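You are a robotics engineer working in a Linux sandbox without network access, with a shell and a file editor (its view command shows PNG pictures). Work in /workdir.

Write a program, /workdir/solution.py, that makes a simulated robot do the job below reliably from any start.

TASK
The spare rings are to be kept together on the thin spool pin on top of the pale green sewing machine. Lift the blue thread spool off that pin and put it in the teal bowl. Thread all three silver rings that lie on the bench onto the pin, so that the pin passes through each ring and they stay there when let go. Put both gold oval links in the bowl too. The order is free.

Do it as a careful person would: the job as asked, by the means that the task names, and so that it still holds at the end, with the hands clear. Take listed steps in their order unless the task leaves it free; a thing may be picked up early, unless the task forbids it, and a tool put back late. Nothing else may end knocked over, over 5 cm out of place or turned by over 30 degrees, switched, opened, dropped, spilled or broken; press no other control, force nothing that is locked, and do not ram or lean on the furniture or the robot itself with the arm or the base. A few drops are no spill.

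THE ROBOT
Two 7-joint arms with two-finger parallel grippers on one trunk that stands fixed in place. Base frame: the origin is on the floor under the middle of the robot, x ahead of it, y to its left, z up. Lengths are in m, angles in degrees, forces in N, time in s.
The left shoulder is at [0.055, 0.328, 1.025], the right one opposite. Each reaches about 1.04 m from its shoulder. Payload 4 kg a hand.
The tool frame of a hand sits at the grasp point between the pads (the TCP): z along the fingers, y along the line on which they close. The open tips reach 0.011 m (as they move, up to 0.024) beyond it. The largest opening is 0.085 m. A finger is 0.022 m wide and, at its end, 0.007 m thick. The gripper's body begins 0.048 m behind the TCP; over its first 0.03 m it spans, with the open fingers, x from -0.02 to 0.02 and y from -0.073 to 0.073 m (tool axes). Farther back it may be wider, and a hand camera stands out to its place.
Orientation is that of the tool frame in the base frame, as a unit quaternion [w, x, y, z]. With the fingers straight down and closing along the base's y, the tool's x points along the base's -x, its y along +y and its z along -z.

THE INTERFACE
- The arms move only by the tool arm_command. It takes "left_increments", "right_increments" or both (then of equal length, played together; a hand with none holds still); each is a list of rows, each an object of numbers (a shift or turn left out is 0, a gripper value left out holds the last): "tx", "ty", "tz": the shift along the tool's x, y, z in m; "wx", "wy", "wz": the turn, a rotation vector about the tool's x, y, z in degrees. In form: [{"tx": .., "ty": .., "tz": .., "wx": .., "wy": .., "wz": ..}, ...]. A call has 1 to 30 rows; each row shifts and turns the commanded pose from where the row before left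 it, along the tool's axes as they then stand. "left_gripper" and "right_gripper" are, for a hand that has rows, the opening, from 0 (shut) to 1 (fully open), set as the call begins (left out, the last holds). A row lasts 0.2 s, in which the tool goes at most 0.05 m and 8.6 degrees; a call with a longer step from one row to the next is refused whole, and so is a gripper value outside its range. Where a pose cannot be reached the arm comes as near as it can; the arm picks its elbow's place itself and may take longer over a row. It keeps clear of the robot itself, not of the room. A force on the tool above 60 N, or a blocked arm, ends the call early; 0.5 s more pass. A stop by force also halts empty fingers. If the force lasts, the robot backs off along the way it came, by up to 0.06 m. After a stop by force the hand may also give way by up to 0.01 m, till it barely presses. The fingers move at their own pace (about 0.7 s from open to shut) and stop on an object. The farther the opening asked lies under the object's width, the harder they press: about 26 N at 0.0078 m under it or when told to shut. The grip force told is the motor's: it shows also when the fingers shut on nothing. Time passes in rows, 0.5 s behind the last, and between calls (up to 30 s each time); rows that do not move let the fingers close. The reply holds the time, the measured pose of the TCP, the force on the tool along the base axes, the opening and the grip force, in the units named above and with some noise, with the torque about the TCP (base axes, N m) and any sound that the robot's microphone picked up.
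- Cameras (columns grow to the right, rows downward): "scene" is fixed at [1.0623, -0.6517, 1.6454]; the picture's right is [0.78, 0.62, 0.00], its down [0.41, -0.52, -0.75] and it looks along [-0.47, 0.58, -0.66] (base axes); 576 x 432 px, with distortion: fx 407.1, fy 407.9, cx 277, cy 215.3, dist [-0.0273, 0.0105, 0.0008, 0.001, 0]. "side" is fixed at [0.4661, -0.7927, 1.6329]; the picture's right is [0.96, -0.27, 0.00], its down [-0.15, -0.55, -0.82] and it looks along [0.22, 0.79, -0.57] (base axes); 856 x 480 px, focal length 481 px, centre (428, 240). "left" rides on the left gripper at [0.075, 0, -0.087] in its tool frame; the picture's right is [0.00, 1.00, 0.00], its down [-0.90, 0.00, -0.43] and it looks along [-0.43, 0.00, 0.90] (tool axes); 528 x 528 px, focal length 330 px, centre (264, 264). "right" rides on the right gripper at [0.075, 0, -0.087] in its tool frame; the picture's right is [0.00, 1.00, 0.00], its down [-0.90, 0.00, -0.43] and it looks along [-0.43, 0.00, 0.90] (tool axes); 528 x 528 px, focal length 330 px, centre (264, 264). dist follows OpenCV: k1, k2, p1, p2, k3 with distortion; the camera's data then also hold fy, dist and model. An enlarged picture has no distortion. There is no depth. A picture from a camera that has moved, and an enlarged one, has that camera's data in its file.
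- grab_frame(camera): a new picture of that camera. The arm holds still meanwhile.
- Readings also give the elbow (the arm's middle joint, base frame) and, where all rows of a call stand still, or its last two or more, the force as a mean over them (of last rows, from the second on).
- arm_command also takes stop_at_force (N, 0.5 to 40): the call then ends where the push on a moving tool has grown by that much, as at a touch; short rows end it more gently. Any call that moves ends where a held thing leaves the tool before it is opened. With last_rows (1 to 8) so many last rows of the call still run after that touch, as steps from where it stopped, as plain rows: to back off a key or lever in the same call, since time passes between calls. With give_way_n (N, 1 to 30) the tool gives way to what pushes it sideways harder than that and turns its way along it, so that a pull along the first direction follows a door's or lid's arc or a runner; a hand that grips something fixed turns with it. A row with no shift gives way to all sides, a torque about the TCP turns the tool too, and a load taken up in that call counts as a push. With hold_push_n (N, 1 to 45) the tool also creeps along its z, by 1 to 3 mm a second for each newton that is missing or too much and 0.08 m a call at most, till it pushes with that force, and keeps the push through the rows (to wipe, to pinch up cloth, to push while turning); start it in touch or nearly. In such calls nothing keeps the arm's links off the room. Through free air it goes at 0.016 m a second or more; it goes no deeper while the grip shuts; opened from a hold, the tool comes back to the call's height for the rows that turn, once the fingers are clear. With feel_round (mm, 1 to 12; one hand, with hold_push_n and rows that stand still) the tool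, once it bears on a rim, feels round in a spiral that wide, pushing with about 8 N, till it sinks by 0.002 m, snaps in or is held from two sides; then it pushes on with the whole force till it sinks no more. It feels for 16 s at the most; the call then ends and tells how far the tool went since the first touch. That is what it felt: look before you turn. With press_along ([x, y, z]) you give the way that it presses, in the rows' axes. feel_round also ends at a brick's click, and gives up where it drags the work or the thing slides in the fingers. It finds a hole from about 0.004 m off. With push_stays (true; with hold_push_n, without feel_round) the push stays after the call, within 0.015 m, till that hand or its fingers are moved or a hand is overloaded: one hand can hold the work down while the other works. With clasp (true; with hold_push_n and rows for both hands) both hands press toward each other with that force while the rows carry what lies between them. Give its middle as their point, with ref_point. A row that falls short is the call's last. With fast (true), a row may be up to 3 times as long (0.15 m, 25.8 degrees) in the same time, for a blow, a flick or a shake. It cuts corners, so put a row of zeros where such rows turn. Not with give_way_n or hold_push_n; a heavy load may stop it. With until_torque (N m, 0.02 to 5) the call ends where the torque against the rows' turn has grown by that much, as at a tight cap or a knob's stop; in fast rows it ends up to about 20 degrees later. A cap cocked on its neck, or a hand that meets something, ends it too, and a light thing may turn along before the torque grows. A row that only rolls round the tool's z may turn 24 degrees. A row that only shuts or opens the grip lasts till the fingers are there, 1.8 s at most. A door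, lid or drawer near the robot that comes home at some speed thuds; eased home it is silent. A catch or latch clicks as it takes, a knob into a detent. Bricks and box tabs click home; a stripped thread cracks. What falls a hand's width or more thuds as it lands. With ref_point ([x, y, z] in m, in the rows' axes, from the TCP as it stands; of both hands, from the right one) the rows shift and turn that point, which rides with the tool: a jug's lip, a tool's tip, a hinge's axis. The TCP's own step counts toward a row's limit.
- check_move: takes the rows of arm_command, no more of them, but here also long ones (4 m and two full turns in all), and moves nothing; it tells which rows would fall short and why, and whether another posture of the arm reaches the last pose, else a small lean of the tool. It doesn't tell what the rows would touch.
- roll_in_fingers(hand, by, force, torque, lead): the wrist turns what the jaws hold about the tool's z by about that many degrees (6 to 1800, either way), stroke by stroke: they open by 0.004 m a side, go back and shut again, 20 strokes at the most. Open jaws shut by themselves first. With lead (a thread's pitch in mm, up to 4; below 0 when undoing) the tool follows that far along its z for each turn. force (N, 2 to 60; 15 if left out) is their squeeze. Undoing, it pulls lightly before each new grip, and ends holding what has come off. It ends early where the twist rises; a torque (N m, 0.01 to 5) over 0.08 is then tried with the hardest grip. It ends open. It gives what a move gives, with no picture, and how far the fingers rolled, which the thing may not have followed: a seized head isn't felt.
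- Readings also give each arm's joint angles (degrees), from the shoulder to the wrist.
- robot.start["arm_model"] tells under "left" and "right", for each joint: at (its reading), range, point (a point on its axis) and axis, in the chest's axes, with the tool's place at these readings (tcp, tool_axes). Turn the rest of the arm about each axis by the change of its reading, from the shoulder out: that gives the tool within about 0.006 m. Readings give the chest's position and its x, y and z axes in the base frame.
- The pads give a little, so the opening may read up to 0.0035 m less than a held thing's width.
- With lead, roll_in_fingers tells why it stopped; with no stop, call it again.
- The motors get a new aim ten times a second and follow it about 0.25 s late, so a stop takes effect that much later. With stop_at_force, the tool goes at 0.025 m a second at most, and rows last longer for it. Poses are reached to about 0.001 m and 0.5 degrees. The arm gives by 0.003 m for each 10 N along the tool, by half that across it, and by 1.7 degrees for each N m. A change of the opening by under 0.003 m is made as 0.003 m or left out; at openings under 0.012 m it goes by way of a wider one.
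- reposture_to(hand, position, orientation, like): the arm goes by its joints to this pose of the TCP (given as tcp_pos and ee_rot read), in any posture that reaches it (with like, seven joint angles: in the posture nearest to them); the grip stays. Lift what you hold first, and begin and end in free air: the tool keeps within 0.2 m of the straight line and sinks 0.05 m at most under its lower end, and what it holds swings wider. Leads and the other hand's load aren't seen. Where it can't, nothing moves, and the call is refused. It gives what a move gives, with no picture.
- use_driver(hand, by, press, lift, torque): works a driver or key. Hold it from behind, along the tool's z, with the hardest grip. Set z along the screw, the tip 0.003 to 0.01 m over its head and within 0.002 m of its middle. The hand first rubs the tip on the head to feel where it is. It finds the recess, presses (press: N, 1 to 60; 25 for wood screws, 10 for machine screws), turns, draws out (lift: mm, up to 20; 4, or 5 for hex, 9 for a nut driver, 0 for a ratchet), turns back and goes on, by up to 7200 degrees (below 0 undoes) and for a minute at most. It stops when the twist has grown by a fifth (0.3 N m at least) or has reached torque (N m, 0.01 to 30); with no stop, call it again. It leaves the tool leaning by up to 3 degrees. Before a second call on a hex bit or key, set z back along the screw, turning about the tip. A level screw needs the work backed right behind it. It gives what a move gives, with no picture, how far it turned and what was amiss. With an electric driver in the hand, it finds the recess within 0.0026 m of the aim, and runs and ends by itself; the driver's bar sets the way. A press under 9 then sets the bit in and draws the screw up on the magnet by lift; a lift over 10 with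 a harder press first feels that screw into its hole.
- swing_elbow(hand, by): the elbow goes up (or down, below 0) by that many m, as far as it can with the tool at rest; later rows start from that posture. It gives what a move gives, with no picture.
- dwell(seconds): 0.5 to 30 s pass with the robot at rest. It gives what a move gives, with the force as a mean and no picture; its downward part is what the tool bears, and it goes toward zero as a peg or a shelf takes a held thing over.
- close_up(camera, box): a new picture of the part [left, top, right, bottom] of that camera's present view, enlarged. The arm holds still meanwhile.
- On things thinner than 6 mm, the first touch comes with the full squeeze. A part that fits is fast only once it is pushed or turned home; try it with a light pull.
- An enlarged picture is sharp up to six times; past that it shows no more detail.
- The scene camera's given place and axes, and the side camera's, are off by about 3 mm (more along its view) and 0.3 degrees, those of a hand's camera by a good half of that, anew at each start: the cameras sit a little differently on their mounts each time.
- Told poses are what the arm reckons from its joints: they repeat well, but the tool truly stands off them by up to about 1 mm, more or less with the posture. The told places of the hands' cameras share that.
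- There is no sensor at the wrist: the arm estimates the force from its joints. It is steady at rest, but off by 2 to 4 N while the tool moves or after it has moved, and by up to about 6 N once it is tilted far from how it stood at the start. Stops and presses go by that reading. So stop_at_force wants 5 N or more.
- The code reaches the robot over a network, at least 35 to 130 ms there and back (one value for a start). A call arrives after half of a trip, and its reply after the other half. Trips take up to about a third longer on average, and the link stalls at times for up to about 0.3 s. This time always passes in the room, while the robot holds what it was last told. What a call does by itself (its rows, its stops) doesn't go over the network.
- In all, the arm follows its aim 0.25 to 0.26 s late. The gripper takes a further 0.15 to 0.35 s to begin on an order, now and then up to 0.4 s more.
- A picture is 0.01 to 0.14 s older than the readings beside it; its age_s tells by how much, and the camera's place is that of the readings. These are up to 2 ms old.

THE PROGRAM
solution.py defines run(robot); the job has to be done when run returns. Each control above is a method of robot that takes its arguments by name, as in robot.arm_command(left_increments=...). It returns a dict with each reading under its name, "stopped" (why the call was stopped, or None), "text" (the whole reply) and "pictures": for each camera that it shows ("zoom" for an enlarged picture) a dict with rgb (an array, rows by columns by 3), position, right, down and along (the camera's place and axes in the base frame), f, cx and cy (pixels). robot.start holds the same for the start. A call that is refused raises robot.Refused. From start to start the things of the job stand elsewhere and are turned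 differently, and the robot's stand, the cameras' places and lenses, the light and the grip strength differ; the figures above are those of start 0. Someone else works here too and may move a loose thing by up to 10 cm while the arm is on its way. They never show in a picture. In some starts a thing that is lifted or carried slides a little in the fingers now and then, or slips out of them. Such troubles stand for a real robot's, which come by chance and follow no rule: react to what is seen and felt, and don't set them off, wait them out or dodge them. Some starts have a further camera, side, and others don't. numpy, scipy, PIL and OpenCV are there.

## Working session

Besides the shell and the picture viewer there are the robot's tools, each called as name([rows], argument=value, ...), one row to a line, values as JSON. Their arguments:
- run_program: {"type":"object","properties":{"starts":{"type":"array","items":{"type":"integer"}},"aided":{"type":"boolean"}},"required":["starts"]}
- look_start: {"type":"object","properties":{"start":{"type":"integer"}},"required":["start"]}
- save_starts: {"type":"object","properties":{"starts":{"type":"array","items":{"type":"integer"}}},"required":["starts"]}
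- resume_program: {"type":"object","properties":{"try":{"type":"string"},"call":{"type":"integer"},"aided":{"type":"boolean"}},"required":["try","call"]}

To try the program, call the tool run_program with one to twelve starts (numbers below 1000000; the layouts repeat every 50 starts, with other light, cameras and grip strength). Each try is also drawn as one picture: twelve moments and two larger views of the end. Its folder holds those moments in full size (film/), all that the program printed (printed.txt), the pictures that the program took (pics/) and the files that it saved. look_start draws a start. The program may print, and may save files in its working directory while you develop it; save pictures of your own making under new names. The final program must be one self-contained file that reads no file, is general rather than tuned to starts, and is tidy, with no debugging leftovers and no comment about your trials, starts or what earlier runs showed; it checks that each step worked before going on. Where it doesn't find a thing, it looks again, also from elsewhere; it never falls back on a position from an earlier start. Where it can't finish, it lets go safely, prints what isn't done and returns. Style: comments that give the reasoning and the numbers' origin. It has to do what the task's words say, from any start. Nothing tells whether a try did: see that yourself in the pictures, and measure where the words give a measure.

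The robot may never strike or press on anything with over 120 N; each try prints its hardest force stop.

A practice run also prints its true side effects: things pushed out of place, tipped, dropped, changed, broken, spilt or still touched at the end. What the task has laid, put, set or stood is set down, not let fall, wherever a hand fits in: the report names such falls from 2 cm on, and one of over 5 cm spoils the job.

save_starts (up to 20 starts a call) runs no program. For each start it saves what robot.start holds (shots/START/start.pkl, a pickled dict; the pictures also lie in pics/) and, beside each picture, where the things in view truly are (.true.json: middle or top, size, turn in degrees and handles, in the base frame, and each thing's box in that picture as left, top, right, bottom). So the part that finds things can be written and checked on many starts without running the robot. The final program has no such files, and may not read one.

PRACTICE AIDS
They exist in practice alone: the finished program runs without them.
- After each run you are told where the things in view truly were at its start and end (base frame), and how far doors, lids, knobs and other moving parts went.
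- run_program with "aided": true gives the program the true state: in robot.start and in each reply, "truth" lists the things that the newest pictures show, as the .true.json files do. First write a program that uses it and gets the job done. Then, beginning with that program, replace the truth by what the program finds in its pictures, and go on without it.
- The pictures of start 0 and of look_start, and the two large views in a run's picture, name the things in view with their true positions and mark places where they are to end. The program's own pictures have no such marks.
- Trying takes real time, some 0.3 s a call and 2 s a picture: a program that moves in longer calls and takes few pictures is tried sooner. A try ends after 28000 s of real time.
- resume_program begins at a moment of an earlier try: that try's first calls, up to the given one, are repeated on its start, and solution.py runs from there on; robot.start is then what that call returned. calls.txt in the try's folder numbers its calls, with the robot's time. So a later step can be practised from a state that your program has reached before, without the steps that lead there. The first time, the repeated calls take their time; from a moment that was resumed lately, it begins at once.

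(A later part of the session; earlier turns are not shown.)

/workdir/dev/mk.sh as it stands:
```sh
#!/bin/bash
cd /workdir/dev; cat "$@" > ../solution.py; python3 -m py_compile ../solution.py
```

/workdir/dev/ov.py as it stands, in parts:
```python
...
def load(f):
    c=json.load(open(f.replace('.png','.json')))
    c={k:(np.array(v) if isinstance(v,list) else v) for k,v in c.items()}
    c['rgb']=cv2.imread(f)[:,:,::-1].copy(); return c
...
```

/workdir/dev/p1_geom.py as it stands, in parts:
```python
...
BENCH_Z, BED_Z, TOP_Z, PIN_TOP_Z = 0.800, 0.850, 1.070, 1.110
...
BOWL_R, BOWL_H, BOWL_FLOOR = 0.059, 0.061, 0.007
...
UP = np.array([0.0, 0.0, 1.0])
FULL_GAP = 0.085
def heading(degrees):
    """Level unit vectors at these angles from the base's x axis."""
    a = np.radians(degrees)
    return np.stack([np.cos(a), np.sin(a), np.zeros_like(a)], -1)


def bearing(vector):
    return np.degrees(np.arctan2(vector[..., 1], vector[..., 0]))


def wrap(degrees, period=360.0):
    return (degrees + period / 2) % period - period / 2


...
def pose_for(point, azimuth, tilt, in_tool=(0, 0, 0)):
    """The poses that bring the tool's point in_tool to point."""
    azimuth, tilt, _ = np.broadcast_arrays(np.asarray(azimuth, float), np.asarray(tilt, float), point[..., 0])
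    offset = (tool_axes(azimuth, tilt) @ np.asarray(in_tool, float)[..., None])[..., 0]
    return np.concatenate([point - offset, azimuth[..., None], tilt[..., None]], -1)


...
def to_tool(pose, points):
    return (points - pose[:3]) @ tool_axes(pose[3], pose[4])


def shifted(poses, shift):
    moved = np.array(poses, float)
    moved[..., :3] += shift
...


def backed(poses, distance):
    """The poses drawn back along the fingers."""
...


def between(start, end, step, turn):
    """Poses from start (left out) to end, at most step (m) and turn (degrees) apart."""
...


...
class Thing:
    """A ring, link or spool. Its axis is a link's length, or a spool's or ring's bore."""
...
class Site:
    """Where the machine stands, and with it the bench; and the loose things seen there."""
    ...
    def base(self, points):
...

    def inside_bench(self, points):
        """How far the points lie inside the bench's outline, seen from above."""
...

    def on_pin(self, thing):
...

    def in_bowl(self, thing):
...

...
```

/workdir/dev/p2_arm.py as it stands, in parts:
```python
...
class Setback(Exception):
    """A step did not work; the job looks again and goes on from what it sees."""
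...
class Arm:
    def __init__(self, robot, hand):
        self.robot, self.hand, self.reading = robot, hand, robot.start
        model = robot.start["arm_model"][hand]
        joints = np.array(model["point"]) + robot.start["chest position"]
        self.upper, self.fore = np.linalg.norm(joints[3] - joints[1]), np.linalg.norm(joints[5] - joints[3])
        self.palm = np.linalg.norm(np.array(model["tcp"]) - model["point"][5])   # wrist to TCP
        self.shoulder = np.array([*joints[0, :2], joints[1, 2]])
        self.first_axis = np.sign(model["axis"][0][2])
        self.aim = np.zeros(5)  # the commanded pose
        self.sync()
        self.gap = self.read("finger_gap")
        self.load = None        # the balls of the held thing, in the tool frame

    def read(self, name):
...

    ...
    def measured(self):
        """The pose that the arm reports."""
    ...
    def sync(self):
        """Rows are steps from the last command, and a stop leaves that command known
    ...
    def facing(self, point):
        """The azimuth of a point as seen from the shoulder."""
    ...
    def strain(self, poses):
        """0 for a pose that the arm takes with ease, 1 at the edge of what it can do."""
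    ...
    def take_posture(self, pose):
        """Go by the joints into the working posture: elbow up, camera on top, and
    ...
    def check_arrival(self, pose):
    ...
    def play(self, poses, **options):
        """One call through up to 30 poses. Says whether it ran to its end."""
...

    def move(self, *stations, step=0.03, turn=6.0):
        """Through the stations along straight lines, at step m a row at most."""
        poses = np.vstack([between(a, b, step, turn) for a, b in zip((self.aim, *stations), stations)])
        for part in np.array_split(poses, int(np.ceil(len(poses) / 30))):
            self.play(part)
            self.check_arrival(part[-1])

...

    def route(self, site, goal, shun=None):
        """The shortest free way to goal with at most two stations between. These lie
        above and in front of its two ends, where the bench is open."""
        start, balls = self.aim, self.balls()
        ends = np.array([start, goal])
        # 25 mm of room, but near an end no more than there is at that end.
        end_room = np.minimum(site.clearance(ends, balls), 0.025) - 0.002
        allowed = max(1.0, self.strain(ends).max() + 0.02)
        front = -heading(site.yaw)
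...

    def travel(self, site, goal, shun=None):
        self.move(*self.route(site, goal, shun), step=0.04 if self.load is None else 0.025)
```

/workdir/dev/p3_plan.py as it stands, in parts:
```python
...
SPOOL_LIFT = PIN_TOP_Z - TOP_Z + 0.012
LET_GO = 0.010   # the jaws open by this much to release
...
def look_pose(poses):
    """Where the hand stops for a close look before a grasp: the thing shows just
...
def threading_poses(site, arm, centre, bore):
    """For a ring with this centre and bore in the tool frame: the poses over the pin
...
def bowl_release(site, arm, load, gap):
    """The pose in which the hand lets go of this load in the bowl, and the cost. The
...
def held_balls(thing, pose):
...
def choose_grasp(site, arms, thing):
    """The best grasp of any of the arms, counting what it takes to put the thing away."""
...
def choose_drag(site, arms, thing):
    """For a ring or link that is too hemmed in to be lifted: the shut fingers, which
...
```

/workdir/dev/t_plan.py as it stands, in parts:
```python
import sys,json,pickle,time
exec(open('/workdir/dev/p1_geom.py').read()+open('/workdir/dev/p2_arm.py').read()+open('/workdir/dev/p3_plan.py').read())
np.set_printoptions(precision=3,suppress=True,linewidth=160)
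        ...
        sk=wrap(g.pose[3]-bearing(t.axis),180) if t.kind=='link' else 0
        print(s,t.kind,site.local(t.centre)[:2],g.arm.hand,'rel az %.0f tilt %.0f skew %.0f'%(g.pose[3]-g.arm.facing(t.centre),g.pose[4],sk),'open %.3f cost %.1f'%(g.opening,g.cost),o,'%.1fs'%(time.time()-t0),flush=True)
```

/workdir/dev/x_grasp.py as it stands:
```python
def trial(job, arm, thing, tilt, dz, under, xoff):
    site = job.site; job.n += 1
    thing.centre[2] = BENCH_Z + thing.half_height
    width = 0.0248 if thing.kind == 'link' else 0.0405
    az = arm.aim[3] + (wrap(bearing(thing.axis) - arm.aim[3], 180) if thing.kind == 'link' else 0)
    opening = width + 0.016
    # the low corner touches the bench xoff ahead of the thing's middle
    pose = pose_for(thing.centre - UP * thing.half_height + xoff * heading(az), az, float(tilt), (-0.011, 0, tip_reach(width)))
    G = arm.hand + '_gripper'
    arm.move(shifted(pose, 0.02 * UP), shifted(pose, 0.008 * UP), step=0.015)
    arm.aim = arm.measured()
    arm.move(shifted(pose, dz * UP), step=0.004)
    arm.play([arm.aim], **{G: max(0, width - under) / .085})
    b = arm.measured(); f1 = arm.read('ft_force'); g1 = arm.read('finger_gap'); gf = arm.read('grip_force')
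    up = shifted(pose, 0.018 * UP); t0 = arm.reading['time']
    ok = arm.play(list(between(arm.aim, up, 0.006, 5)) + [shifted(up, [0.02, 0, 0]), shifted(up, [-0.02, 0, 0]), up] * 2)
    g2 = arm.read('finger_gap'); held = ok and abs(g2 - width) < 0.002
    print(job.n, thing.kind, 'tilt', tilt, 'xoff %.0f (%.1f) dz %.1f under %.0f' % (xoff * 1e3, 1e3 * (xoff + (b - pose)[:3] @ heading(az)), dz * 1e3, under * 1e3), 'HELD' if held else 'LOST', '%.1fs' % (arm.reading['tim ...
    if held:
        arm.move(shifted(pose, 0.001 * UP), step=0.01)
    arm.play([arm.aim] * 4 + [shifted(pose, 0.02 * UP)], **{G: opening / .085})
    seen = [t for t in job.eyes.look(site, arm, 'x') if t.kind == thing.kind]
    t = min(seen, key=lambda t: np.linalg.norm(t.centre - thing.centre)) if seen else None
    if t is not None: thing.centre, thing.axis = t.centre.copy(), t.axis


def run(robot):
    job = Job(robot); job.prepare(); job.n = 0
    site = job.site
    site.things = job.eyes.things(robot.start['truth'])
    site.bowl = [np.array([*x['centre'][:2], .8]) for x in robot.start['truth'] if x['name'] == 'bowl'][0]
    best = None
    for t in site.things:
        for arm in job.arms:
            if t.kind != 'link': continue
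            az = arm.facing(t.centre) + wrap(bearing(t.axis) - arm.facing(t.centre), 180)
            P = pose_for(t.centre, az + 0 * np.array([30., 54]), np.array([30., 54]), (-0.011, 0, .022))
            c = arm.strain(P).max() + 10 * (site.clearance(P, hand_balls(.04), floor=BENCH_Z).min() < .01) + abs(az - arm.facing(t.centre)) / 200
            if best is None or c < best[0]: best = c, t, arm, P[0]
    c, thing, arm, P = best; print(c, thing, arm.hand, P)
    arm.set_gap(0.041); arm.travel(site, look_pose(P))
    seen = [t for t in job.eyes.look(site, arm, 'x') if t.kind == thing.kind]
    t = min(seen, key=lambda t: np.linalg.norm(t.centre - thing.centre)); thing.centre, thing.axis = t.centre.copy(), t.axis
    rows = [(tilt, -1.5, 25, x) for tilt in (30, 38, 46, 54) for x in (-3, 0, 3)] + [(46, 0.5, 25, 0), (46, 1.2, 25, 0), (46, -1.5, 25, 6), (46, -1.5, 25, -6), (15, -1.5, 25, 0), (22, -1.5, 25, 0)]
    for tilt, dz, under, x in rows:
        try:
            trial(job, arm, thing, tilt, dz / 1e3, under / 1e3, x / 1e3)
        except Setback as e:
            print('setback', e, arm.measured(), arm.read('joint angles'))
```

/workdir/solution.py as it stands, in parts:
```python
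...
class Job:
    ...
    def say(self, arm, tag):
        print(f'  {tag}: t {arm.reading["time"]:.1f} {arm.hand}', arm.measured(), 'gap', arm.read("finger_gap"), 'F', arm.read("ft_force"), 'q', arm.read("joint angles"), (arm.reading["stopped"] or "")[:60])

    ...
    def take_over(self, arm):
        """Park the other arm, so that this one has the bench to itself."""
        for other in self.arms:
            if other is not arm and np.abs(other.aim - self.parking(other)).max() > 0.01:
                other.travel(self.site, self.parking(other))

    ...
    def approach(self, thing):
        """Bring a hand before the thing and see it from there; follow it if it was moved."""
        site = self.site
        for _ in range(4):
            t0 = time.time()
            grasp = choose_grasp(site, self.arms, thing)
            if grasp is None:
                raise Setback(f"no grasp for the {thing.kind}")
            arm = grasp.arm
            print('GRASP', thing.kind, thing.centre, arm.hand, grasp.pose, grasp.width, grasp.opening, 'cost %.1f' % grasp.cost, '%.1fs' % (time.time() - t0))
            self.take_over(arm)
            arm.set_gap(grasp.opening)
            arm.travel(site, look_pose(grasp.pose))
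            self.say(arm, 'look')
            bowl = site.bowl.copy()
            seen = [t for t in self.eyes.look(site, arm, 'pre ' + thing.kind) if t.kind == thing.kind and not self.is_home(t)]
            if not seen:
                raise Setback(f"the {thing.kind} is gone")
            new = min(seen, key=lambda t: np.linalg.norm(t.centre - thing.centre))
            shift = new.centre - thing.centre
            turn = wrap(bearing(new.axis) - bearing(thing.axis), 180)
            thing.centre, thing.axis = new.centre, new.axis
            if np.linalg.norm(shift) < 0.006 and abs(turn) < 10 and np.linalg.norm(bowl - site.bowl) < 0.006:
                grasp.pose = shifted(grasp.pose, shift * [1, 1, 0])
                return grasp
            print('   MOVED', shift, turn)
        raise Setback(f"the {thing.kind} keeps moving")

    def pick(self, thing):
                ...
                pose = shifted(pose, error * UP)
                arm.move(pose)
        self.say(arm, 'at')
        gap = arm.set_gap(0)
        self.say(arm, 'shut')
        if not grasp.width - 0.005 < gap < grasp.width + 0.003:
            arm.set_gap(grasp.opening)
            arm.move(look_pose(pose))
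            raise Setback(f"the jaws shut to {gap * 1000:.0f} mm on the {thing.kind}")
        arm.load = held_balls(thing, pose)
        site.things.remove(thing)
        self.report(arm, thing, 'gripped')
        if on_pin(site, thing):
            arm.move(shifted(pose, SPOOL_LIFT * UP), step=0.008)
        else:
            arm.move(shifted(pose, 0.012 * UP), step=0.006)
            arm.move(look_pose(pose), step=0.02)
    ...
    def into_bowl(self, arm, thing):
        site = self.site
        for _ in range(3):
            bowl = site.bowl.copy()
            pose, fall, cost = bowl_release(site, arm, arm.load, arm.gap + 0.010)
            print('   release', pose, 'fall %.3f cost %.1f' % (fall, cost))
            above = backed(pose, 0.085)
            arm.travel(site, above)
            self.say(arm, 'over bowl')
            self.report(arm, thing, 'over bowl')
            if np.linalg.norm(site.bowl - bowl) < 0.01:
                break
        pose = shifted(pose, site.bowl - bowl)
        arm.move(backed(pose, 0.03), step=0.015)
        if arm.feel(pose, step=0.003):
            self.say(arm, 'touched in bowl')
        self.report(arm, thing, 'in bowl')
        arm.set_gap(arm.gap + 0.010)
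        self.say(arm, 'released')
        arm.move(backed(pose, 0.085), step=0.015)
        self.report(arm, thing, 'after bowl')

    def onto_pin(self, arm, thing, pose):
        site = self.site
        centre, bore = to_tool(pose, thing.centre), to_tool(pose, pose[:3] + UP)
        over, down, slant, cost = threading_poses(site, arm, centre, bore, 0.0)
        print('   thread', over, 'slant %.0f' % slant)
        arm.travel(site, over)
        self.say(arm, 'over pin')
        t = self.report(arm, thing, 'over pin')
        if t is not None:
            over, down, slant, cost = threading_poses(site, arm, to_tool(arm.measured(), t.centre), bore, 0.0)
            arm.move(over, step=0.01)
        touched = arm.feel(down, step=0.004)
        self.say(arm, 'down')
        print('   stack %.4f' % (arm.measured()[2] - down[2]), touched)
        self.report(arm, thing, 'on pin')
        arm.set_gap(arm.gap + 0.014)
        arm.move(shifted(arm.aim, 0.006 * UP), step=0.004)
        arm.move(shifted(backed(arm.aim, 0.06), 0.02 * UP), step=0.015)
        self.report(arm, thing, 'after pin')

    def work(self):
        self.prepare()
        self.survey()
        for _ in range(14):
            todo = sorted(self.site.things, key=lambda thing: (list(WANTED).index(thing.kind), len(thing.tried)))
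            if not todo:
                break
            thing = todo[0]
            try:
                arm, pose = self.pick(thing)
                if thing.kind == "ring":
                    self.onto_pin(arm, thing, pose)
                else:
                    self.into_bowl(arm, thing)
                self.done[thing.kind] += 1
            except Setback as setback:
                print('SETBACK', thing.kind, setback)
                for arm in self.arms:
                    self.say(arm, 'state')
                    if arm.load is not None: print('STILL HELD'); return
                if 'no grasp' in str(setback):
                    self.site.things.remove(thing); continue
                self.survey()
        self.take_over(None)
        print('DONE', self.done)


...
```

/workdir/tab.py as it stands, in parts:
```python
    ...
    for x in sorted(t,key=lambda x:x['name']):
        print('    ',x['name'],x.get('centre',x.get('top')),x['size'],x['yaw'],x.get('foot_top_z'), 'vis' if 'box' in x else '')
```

```bash
cd /workdir; python3 - <<'E'
s=open('/workdir/dev/p2_arm.py').read()
old=s[s.index("    def move(self"):s.index("    def route(self")]
new='''    def gripper(self, gap):
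        """The option of arm_command that sets this opening."""
        self.gap = gap
        return {f"{self.hand}_gripper": float(np.clip(gap / FULL_GAP, 0, 1))}

    def move(self, *stations, step=0.03, **options):
        """Through the stations along straight lines, at step m and 6 degrees a row at most."""
        poses = np.vstack([between(a, b, step, 6.0) for a, b in zip((self.aim, *stations), stations)])
        for part in np.array_split(poses, int(np.ceil(len(poses) / 30))):
            self.play(part, **options)
            self.check_arrival(part[-1])

    def feel(self, goal, step=0.003):
        """Creep towards goal. Says whether something was touched on the way."""
        poses = between(self.aim, goal, step, 2.0)
        parts = np.array_split(poses, int(np.ceil(len(poses) / 30)))
        return not all(self.play(part, stop_at_force=6) for part in parts)

    def set_gap(self, gap):
        """Set the fingers, which lets go of what they hold. Gives the opening reached."""
        self.load, before = None, self.read("finger_gap")
        options = self.gripper(gap)
        for _ in range(3):   # until they stand; the gripper may begin late
            self.play([self.aim], **options)
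            self.gap = self.read("finger_gap")
            if abs(self.gap - gap) < 0.002 or (abs(self.gap - before) > 0.003 and self.read("grip_force") > 10):
                break
        return self.gap

'''
s=s.replace(old,new)
old=s[s.index("    def travel(self"):]
new='''    def travel(self, site, goal, gap=None, shun=None):
        """Go to goal by a free way, and set the empty fingers meanwhile."""
        options = {} if gap is None else self.gripper(gap)
        self.move(*self.route(site, goal, shun), step=0.04 if self.load is None else 0.025, **options)
'''
s=s.replace(old,new)
open('/workdir/dev/p2_arm.py','w').write(s)
E
cat > dev/p4_truth.py <<'E'


import json, time
np.set_printoptions(precision=4, suppress=True, linewidth=170)
KINDS = {'harness ring': 'ring', 'hook link': 'link', 'thread spool': 'spool'}


class Eyes:
    def __init__(self, robot):
        self.robot, self.log = robot, []

    def note(self, r, camera, tag, arm):
        p = r['pictures'].get('zoom') or r['pictures'][camera]
        self.log.append(dict(tag=tag, camera=camera, zoom='zoom' in r['pictures'], position=list(map(float, p['position'])), truth=r['truth'], aim=None if arm is None else arm.measured().tolist(), gap=None if arm is None else arm.gap))
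        json.dump(self.log, open('shots.json', 'w'), default=str)

    def shot(self, camera, tag, arm=None):
        r = self.robot.grab_frame(camera=camera)
        self.note(r, camera, tag, arm)
        self.pic = r['pictures'][camera]
        return r['truth']

    def zoom(self, arm, point, radius, tag):
        c = self.pic; d = point - np.array(c['position']); z = d @ c['along']
        u, v, r = c['cx'] + c['f'] * (d @ c['right']) / z, c['cy'] + c['f'] * (d @ c['down']) / z, c['f'] * radius / z
        self.note(self.robot.close_up(camera=arm.hand, box=[int(max(0, u - r)), int(max(0, v - r)), int(min(528, u + r)), int(min(528, v + r))]), arm.hand, tag, arm)

    def site(self):
        T = self.robot.start['truth']
        P = [x for x in T if x['name'] == 'spool pin'][0]
        return Site(P['top'], P['yaw'] + 90)

    def things(self, T):
        out = []
        for x in T:
            k = KINDS.get(x['name'])
            if k and 'centre' in x:
                lying = k == 'link' or (k == 'spool' and x['foot_top_z'][1] - x['foot_top_z'][0] < 0.038)
                t = Thing(k, np.array(x['centre'], float), heading(float(x['yaw'])) if lying else UP)
                t.raw = x
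                out.append(t)
        return out

    def look(self, site, arm, tag):
        T = self.shot(arm.hand, tag, arm)
        if not T: print('   NO TRUTH')
        for x in T:
            if x['name'] == 'bowl' and 'centre' in x:
                b = np.array([*x['centre'][:2], BENCH_Z])
                if site.bowl is not None and np.linalg.norm(b - site.bowl) > 0.003: print('   BOWL MOVED', site.bowl, b)
                site.bowl = b
        return self.things(T)
E
cat > dev/p5_job.py <<'E'


# ---------------------------------------------------------------------------
# The job
# ---------------------------------------------------------------------------
WANTED = {"link": 2, "spool": 1, "ring": 3}


class Job:
    def __init__(self, robot):
        self.robot, self.eyes = robot, Eyes(robot)
        self.arms = [Arm(robot, "left"), Arm(robot, "right")]
        self.done = dict.fromkeys(WANTED, 0)
        self.site = None

    def say(self, arm, tag):
        print(f'  {tag}: t {arm.reading["time"]:.1f} {arm.hand}', arm.measured(), 'gap', arm.read("finger_gap"), 'F', arm.read("ft_force"), 'q', arm.read("joint angles"), (arm.reading["stopped"] or "")[:60])

    def parking(self, arm):
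        azimuth = 35 * np.sign(arm.shoulder[1])
        return np.array([*(arm.shoulder + 0.38 * heading(azimuth))[:2], 1.19, azimuth, 25])

    def take_over(self, arm):
        """Park the other arm, so that this one has the bench to itself."""
        for other in self.arms:
            if other is not arm and np.linalg.norm((other.aim - self.parking(other))[:3]) > 0.02:
                other.travel(self.site, self.parking(other))

    def prepare(self):
        for arm in self.arms:
            arm.move(shifted(arm.aim, 0.07 * UP))
            arm.take_posture(self.parking(arm))
        self.site = self.eyes.site()

    def survey(self):
        site, found = self.site, []
        for v in (-0.2, 0.2):
            point = site.base([-0.30, v, 1.15])
            pose = pose_for(point, site.yaw, 30.0)
            arm = min(self.arms, key=lambda arm: arm.strain(pose) + abs(wrap(arm.facing(point) - site.yaw)) / 90)
            self.take_over(arm)
            arm.travel(site, pose, gap=FULL_GAP)
            for thing in self.eyes.look(site, arm, 'survey'):
                if not any(np.linalg.norm(thing.centre - other.centre) < 0.004 for other in found):
                    found.append(thing)
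        for thing in found:
            for old in site.things:
                if old.kind == thing.kind and np.linalg.norm(old.centre - thing.centre) < 0.02:
                    thing.tried = old.tried
        site.things = [thing for thing in found if not self.is_home(thing)]
        print('SURVEY', [(t.kind, t.centre) for t in site.things])

    def is_home(self, thing):
        return self.site.on_pin(thing) if thing.kind == "ring" else self.site.in_bowl(thing)

    def approach(self, thing):
        """Bring a hand before the thing and see it from there; follow it if it was moved."""
        site = self.site
        for _ in range(4):
            grasp = choose_grasp(site, self.arms, thing)
            if thing.kind != "spool" and (grasp is None or grasp.cost > 4.5):
                grasp = choose_drag(site, self.arms, thing) or grasp
            if grasp is None:
                raise Setback(f"no grasp for the {thing.kind}")
            arm = grasp.arm
            print('GRASP', thing.kind, thing.centre, arm.hand, grasp.pose, 'open %.3f cost %.1f' % (grasp.opening, grasp.cost), grasp.drag_to)
            self.take_over(arm)
            arm.travel(site, look_pose(grasp.pose), gap=grasp.opening)
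            self.say(arm, 'look')
            bowl = site.bowl.copy()
            seen = [t for t in self.eyes.look(site, arm, 'pre ' + thing.kind) if t.kind == thing.kind and not self.is_home(t)]
            if not seen:
                raise Setback(f"the {thing.kind} is gone")
            others = [t for t in site.things if t is not thing]
            seen = [t for t in seen if all(np.linalg.norm(t.centre - o.centre) > 0.005 for o in others)] or seen
            new = min(seen, key=lambda t: np.linalg.norm(t.centre - thing.centre))
            shift = new.centre - thing.centre
            turn = wrap(bearing(new.axis) - bearing(thing.axis), 180)
            thing.centre, thing.axis = new.centre, new.axis
            if np.linalg.norm(shift) < 0.006 and abs(turn) < 10 and np.linalg.norm(bowl - site.bowl) < 0.006:
                grasp.pose = shifted(grasp.pose, shift * [1, 1, 0])
                if site.on_pin(thing): self.eyes.zoom(arm, thing.centre, 0.05, 'pre spool zoom')
                return grasp
            print('   MOVED', shift, turn)
        raise Setback(f"the {thing.kind} keeps moving")

    def set_down_tips(self, arm, pose):
        """Onto the surface, aiming 1.5 mm into it: the arm gives by about that much for 2 N."""
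        arm.move(shifted(pose, 0.008 * UP), step=0.02)
        arm.sync()
        arm.move(shifted(pose, -0.0015 * UP), step=0.004)

    def drag(self, thing, drag):
        arm = drag.arm
        self.set_down_tips(arm, drag.pose)
        self.say(arm, 'drag from')
        arm.move(shifted(drag.drag_to, -0.0005 * UP), step=0.008)
        self.say(arm, 'drag to')
        arm.move(shifted(drag.drag_to, 0.012 * UP), look_pose(drag.drag_to), step=0.012)
        seen = [t for t in self.eyes.look(self.site, arm, 'dragged') if t.kind == thing.kind]
        new = min(seen, key=lambda t: np.linalg.norm(t.centre - drag.drag_to[:3]))
        print('   dragged', thing.centre, new.centre, new.raw['yaw'])
        thing.centre, thing.axis = new.centre, new.axis

    def pick(self, thing, grasp):
        site, arm, pose = self.site, grasp.arm, grasp.pose
        thing.tried.append(pose[3])
        if thing.kind == "spool":
            arm.move(backed(pose, 0.04), step=0.02)
            arm.sync()
            arm.move(pose, step=0.01)
        else:
            self.set_down_tips(arm, pose)
        gap = arm.set_gap(0)
        self.say(arm, 'shut')
        print('   off', (arm.measured() - pose)[:3] * 1000)
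        if not grasp.width - 0.004 < gap < grasp.width + 0.003:
            arm.set_gap(grasp.opening)
            arm.move(look_pose(pose))
            raise Setback(f"the jaws shut to {gap * 1000:.0f} mm on the {thing.kind}")
        arm.load = held_balls(thing, pose)
        site.things.remove(thing)
        if site.on_pin(thing):
            arm.move(shifted(pose, SPOOL_LIFT * UP), step=0.008)
        else:
            arm.move(shifted(pose, 0.015 * UP), look_pose(pose), step=0.015)

    def report(self, arm, thing, tag):
        seen = [t for t in self.eyes.look(self.site, arm, tag + ' ' + thing.kind) if t.kind == thing.kind]
        if seen:
            t = min(seen, key=lambda t: np.linalg.norm(t.centre - arm.aim[:3]))
            print('   ' + tag, 'slid' if arm.load is not None else '', (to_tool(arm.measured(), t.centre) - arm.load[:, :3].mean(0)) * 1000 if arm.load is not None else '', 'at', t.centre, 'tilt', t.raw.get('tilt'), t.raw.get('foot_top_z'), 'yaw', t.raw.get('yaw'))
            return t

    def shun(self, thing):
        """A thing is not carried over the bench's edge, and a ring not over the bowl."""
        def risk(poses):
            near_bowl = np.linalg.norm((poses[:, :3] - self.site.bowl)[:, :2], axis=1) < BOWL_R + 0.04
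            return np.clip(1 - self.site.inside_bench(poses[:, :3]) / 0.08, 0, 2) + near_bowl * (thing.kind == "ring")
        return risk

    def into_bowl(self, arm, thing):
        site = self.site
        for _ in range(3):
            bowl = site.bowl.copy()
            pose, cost = bowl_release(site, arm, arm.load, arm.gap + LET_GO)
            arm.travel(site, backed(pose, 0.085), shun=self.shun(thing))
            self.say(arm, 'over bowl')
            self.report(arm, thing, 'over bowl')
            if np.linalg.norm(site.bowl - bowl) < 0.01:
                break
        pose = shifted(pose, site.bowl - bowl)
        arm.move(backed(pose, 0.03), step=0.015)
        if arm.feel(pose):
            self.say(arm, 'touched in bowl')
        arm.set_gap(arm.gap + LET_GO)
        arm.move(backed(pose, 0.085), step=0.015)
        self.report(arm, thing, 'after bowl')

    def onto_pin(self, arm, thing, pose):
        site = self.site
        centre, bore = to_tool(pose, thing.centre), to_tool(pose, pose[:3] + UP)
        over, down, cost = threading_poses(site, arm, centre, bore)
        arm.travel(site, over, shun=self.shun(thing))
        self.say(arm, 'over pin')
        t = self.report(arm, thing, 'over pin')
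        self.eyes.zoom(arm, site.pin + UP * 1.10, 0.05, 'over pin zoom')
        if t is not None and np.linalg.norm(to_tool(arm.measured(), t.centre) - centre) > 0.003:
            over, down, cost = threading_poses(site, arm, to_tool(arm.measured(), t.centre), bore)
            arm.move(over, step=0.01)
        touched = arm.feel(down, step=0.004)
        self.say(arm, 'down')
        print('   stack %.4f' % (arm.measured()[2] - down[2]), touched)
        arm.set_gap(arm.gap + 0.014)
        up = shifted(arm.aim, 0.006 * UP)
        arm.move(up, shifted(backed(up, 0.06), 0.03 * UP), step=0.012)
        self.report(arm, thing, 'after pin')
        self.eyes.zoom(arm, site.pin + UP * 1.085, 0.05, 'after pin zoom')

    def work(self):
        self.prepare()
        self.survey()
        for _ in range(14):
            todo = sorted(self.site.things, key=lambda thing: (list(WANTED).index(thing.kind), len(thing.tried)))
            if not todo:
                break
            thing = todo[0]
            try:
                grasp = self.approach(thing)
                if grasp.drag_to is not None:
                    self.drag(thing, grasp)
                    continue
                self.pick(thing, grasp)
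                if thing.kind == "ring":
                    self.onto_pin(grasp.arm, thing, grasp.pose)
                else:
                    self.into_bowl(grasp.arm, thing)
                self.done[thing.kind] += 1
            except Setback as setback:
                print('SETBACK', thing.kind, setback)
                for arm in self.arms:
                    self.say(arm, 'state')
                    if arm.load is not None: print('STILL HELD'); return
                if 'no grasp' in str(setback):
                    self.site.things.remove(thing); continue
                self.survey()
        self.take_over(None)
        print('DONE', self.done)


def run(robot):
    Job(robot).work()
E
dev/mk.sh p1_geom.py p2_arm.py p3_plan.py p4_truth.py p5_job.py
```

```text
(no output)
```

run_program(starts=[0,28], aided=true)

```text
start 0: the program ran to its end; ended at 277 s after 132 calls; force stops 0; side effects: harness ring was dropped, not set down; harness ring was let fall 9 cm into its place; picture: runs/013_start0/film.png
truly, at the start (base frame, m): thread spool middle [0.885, -0.05, 1.092], turned -90.0 degrees; bowl middle [0.557, 0.167, 0.831], turned -84.0 degrees; harness ring middle [0.874, -0.283, 0.803], turned -85.0 degrees; spool pin top [0.885, -0.05, 1.07], turned -90.0 degrees; harness ring middle [0.623, -0.192, 0.803], turned 32.0 degrees; harness ring middle [0.764, -0.273, 0.803], turned -154.0 degrees; hook link middle [0.562, 0.03, 0.802], turned 57.0 degrees; hook link middle [0.677, 0.199, 0.802], turned 29.0 degrees
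truly, at the end (base frame, m): 
truly, parts that move: sewing machine hand wheel turns from 0 (shut) to 360 (open) degrees: -0 at the start, -0 to -0 on the way, -0 at the end; sewing machine start button slides from 0 (shut) to 3 (open) mm: -0 at the start, -0 to -0 on the way, -0 at the end; presser foot lifter slides from 0 (shut) to 30 (open) mm: 0.3 at the start, 0.3 to 0.3 on the way, 0.3 at the end; ribbon drawer slides from 0 (shut) to 340 (open) mm: 0 at the start, 0 to 0 on the way, 0 at the end; bells drawer slides from 0 (shut) to 120 (open) mm: 0 at the start, 0 to 0 on the way, 0 at the end
184 -0.1389  0.905  18.6874 47.8955] gap 0.0571 F [1.4, 1.9, -1.2] q [17.1, 30.1, -2.1, 121.4, -2.0, -19.4, 2.3] 
  shut: t 204.5 right [ 0.6671 -0.1219  0.8236 19.3389 48.3584] gap 0.0405 F [1.2, 1.6, 2.6] q [17.4, 45.1, -1.8, 113.8, -1.2, -27.3, 2.6] 
   off [-0.4204 -0.3359  0.328 ]
  over pin: t 211.6 right [ 0.874  -0.0506  1.142  18.7793 53.7959] gap 0.0405 F [1.9, 1.2, -1.6] q [20.9, 44.7, 5.5, 45.2, -6.0, 36.4, 3.1] 
   over pin slid [0.2817 1.0796 1.4517] at [ 0.885 -0.048  1.122] tilt 6 [1.117, 1.128] yaw 36.0
  down: t 214.8 right [ 0.8746 -0.0511  1.0982 18.8449 54.3693] gap 0.0405 F [3.0, 2.2, 2.7] q [20.8, 45.1, 4.7, 52.7, -6.1, 28.1, 3.8] 
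   stack 0.0040 False
   after pin   at [ 0.885 -0.048  1.079] tilt 1 [1.075, 1.082] yaw 35.0
GRASP ring [ 0.764 -0.273  0.803] right [ 0.7561 -0.2736  0.8233  4.6134 48.    ] open 0.057 cost 0.2 None
  look: t 222.0 right [ 0.7038 -0.2779  0.9062  4.5844 48.4436] gap 0.0571 F [0.0, 1.0, -1.2] q [4.7, 34.4, 0.2, 111.4, -0.3, -14.3, 0.6] 
  shut: t 226.7 right [ 0.7549 -0.2732  0.8233  4.6674 48.2064] gap 0.0408 F [0.5, 1.3, 1.2] q [4.2, 48.3, -0.4, 102.7, 0.2, -19.3, 0.2] 
   off [-1.2187  0.436   0.028 ]
SETBACK ring it left the fingers
  state: t 194.9 left [ 0.371   0.5479  1.1893 35.0848 25.3291] gap 0.0852 F [-1.4, -1.1, -1.2] q [-78.3, -10.3, -33.0, 92.8, -10.1, 70.9, 10.6] 
  state: t 233.5 right [ 0.8124 -0.0564  1.1664 11.6527 50.9834] gap 0.0231 F [1.5, 0.6, -1.5] q [25.2, 36.2, 4.0, 54.2, 10.0, 39.7, -16.2] stopped in row 17 (right hand): the held thing left the tool
SURVEY [('ring', array([0.588, 0.111, 0.803]))]
GRASP ring [0.588 0.111 0.803] right [  0.5919   0.1041   0.8233 119.8621  48.    ] open 0.057 cost 1.3 None
  look: t 253.2 right [  0.6184   0.0593   0.9048 120.0096  47.8285] gap 0.0571 F [1.3, -0.4, -1.2] q [19.6, 68.6, 15.4, 33.9, -59.4, 95.9, 111.4] 
  shut: t 258.7 right [  0.592    0.1034   0.8236 119.9903  48.0875] gap 0.0417 F [0.5, -0.8, 0.7] q [24.5, 71.8, 15.2, 42.6, -61.4, 86.2, 118.0] 
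   off [ 0.063  -0.7429  0.328 ]
SETBACK ring it left the fingers
  state: t 247.0 left [ 0.3706  0.5487  1.1905 35.298  25.3138] gap 0.0852 F [-1.2, -0.9, -1.7] q [-80.0, -10.4, -34.0, 92.6, -10.6, 71.2, 11.1] 
  state: t 262.2 right [  0.6464   0.0412   0.942  105.0554  48.9037] gap 0.0204 F [1.4, 0.8, -1.1] q [18.7, 59.9, 17.3, 47.9, -63.6, 86.6, 108.2] stopped in row 3 (right hand): the held thing left the tool;
   NO TRUTH
   NO TRUTH
SURVEY []
DONE {'link': 2, 'spool': 1, 'ring': 2}

start 28: the program ran to its end; ended at 180 s after 98 calls; force stops 0; side effects: none; picture: runs/013_start28/film.png
truly, at the start (base frame, m): thread spool middle [0.661, 0.661, 1.092], turned -45.0 degrees; bowl middle [0.32, 0.769, 0.831], turned 133.0 degrees; harness ring middle [0.496, 0.617, 0.803], turned -138.0 degrees; spool pin top [0.661, 0.661, 1.07], turned -45.0 degrees; harness ring middle [0.556, 0.26, 0.803], turned 8.0 degrees; harness ring middle [0.739, 0.418, 0.803], turned -47.0 degrees; hook link middle [0.428, 0.723, 0.802], turned -43.0 degrees; hook link middle [0.55, 0.53, 0.802], turned -147.0 degrees; presser foot lifter middle [0.481, 0.851, 0.922], slid to 0.0003 (shut 0.0, open 0.03)
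truly, at the end (base frame, m): thread spool middle [0.314, 0.755, 0.835], turned -15.0 degrees; bowl middle [0.32, 0.769, 0.831], turned 133.0 degrees; harness ring middle [0.663, 0.661, 1.073], turned -172.0 degrees; spool pin top [0.661, 0.661, 1.07], turned -45.0 degrees; harness ring middle [0.663, 0.66, 1.079], turned 84.0 degrees; harness ring middle [0.662, 0.66, 1.085], turned -25.0 degrees; hook link middle [0.318, 0.769, 0.806], turned -127.0 degrees; hook link middle [0.319, 0.761, 0.81], turned -122.0 degrees; sewing machine middle [0.59, 0.732, 0.955], turned -45.0 degrees; sewing machine start button middle [0.634, 0.599, 0.9], slid to -0.0 (shut 0.0, open 0.003); sewing machine hand wheel middle [0.739, 0.584, 1.02], turned to -0.0 degrees (shut 0.0, open 360.0); presser foot lifter middle [0.481, 0.851, 0.922], slid to 0.0003 (shut 0.0, open 0.03)
truly, parts that move: presser foot lifter slides from 0 (shut) to 30 (open) mm: 0.3 at the start, 0.3 to 0.3 on the way, 0.3 at the end; sewing machine start button slides from 0 (shut) to 3 (open) mm: -0 at the start, -0 to -0 on the way, -0 at the end; sewing machine hand wheel turns from 0 (shut) to 360 (open) degrees: -0 at the start, -0 to -0 on the way, -0 at the end; ribbon drawer slides from 0 (shut) to 340 (open) mm: 0 at the start, 0 to 0 on the way, 0 at the end; bells drawer slides from 0 (shut) to 120 (open) mm: 0 at the start, 0 to 0 on the way, 0 at the end
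51 43.9431] gap 0.041 F [1.0, 0.1, 4.5] q [-21.1, 40.0, -8.4, 125.2, 114.4, 40.3, -156.6] 
   off [ 0.2079  0.0956 -0.4715]
  over pin: t 121.9 left [ 0.657   0.6578  1.1411 28.728  43.7735] gap 0.041 F [1.5, 1.2, 2.2] q [-49.0, 25.1, -32.1, 76.5, 25.5, 39.4, -17.7] 
   over pin slid [ 0.6524  0.9547 -0.4774] at [0.663 0.66  1.121] tilt 0 [1.118, 1.124] yaw -172.0
  down: t 125.2 left [ 0.6563  0.6581  1.0931 28.8724 43.7894] gap 0.041 F [-1.1, 1.0, 2.2] q [-47.5, 26.2, -28.8, 83.5, 27.9, 31.3, -21.0] 
   stack -0.0008 False
   after pin   at [0.662 0.661 1.073] tilt 1 [1.069, 1.076] yaw -172.0
GRASP ring [0.556 0.26  0.803] left [  0.5518   0.2647   0.8239 -48.046   44.    ] open 0.057 cost 0.2 None
  look: t 132.6 left [  0.5191   0.2997   0.9089 -47.7808  44.0045] gap 0.0558 F [-0.8, 0.7, 1.9] q [-66.8, 47.3, -68.1, 122.6, 19.0, 12.8, 46.6] 
  shut: t 137.0 left [  0.552    0.2649   0.823  -48.344   43.7628] gap 0.0417 F [-2.8, 1.8, 3.7] q [-49.7, 54.3, -51.5, 121.8, 22.0, -1.9, 46.6] 
   off [ 0.1854  0.2441 -0.8715]
  over pin: t 145.2 left [ 0.6572  0.6572  1.1431 28.5167 44.1451] gap 0.0417 F [0.1, 2.5, 0.9] q [-49.9, 25.2, -33.6, 76.7, 26.5, 39.4, -18.2] 
   over pin slid [ 0.2695  1.1874 -0.7913] at [0.663 0.659 1.123] tilt 0 [1.12, 1.127] yaw 84.0
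  down: t 148.4 left [ 0.6568  0.658   1.0983 28.5637 44.4189] gap 0.0417 F [-1.2, 0.8, 5.3] q [-48.6, 26.1, -30.3, 83.3, 28.8, 31.3, -21.4] 
   stack 0.0044 False
   after pin   at [0.663 0.66  1.079] tilt 1 [1.075, 1.082] yaw 84.0
GRASP ring [0.739 0.418 0.803] left [ 0.7328  0.4172  0.8239  7.3773 44.    ] open 0.057 cost 0.0 None
  look: t 157.4 left [ 0.6851  0.4102  0.9092  7.1953 43.8842] gap 0.0562 F [-0.5, 1.6, 2.5] q [21.6, 37.4, 42.7, 111.3, 69.8, -23.8, -80.6] 
  shut: t 162.3 left [ 0.733   0.4169  0.8231  7.1767 44.155 ] gap 0.0417 F [0.9, 2.5, 4.3] q [19.8, 53.2, 43.2, 104.5, 54.7, -30.4, -73.6] 
   off [ 0.2088 -0.2961 -0.7715]
  over pin: t 170.7 left [ 0.6551  0.6569  1.1443 28.4924 44.5585] gap 0.0417 F [-0.1, 1.2, 1.7] q [-31.9, 21.4, -4.5, 78.1, 3.3, 36.1, -1.9] 
   over pin slid [ 0.862   0.9689 -1.2696] at [0.661 0.659 1.125] tilt 0 [1.121, 1.128] yaw -26.0
  down: t 174.1 left [ 0.6557  0.6573  1.1047 28.6954 44.7455] gap 0.0413 F [0.5, 1.2, 3.2] q [-31.6, 22.6, -3.9, 83.9, 3.7, 28.9, -2.4] stopped in row 13 (left hand): the force on the tool changed
   stack 0.0108 True
   after pin   at [0.662 0.66  1.085] tilt 1 [1.081, 1.088] yaw -25.0
DONE {'link': 2, 'spool': 1, 'ring': 3}
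```

```bash
cd /workdir; ls; ls dev; ls runs; wc -l dev/*.py; cat dev/mk.sh
```

```text
__pycache__
dev
pics
runs
shots
solution.py
start0
tab.py
tab2.py
tab3.py
kin.py
lib0.py
mk.sh
mont.py
ov.py
p1_geom.py
p2_arm.py
p3_plan.py
p4_truth.py
p5_job.py
t_plan.py
t_slide.py
x_grasp.py
004_start0
005_start0
006_start0
007_start0
008_start0
009_start1
010_start2
010_start3
011_start3
012_start0
012_start3
013_start0
013_start28
   23 dev/kin.py
   60 dev/lib0.py
   13 dev/mont.py
   31 dev/ov.py
  239 dev/p1_geom.py
  199 dev/p2_arm.py
  182 dev/p3_plan.py
   52 dev/p4_truth.py
  212 dev/p5_job.py
   23 dev/t_plan.py
   16 dev/t_slide.py
   50 dev/x_grasp.py
 1100 total
#!/bin/bash
cd /workdir/dev; cat "$@" > ../solution.py; python3 -m py_compile ../solution.py
```

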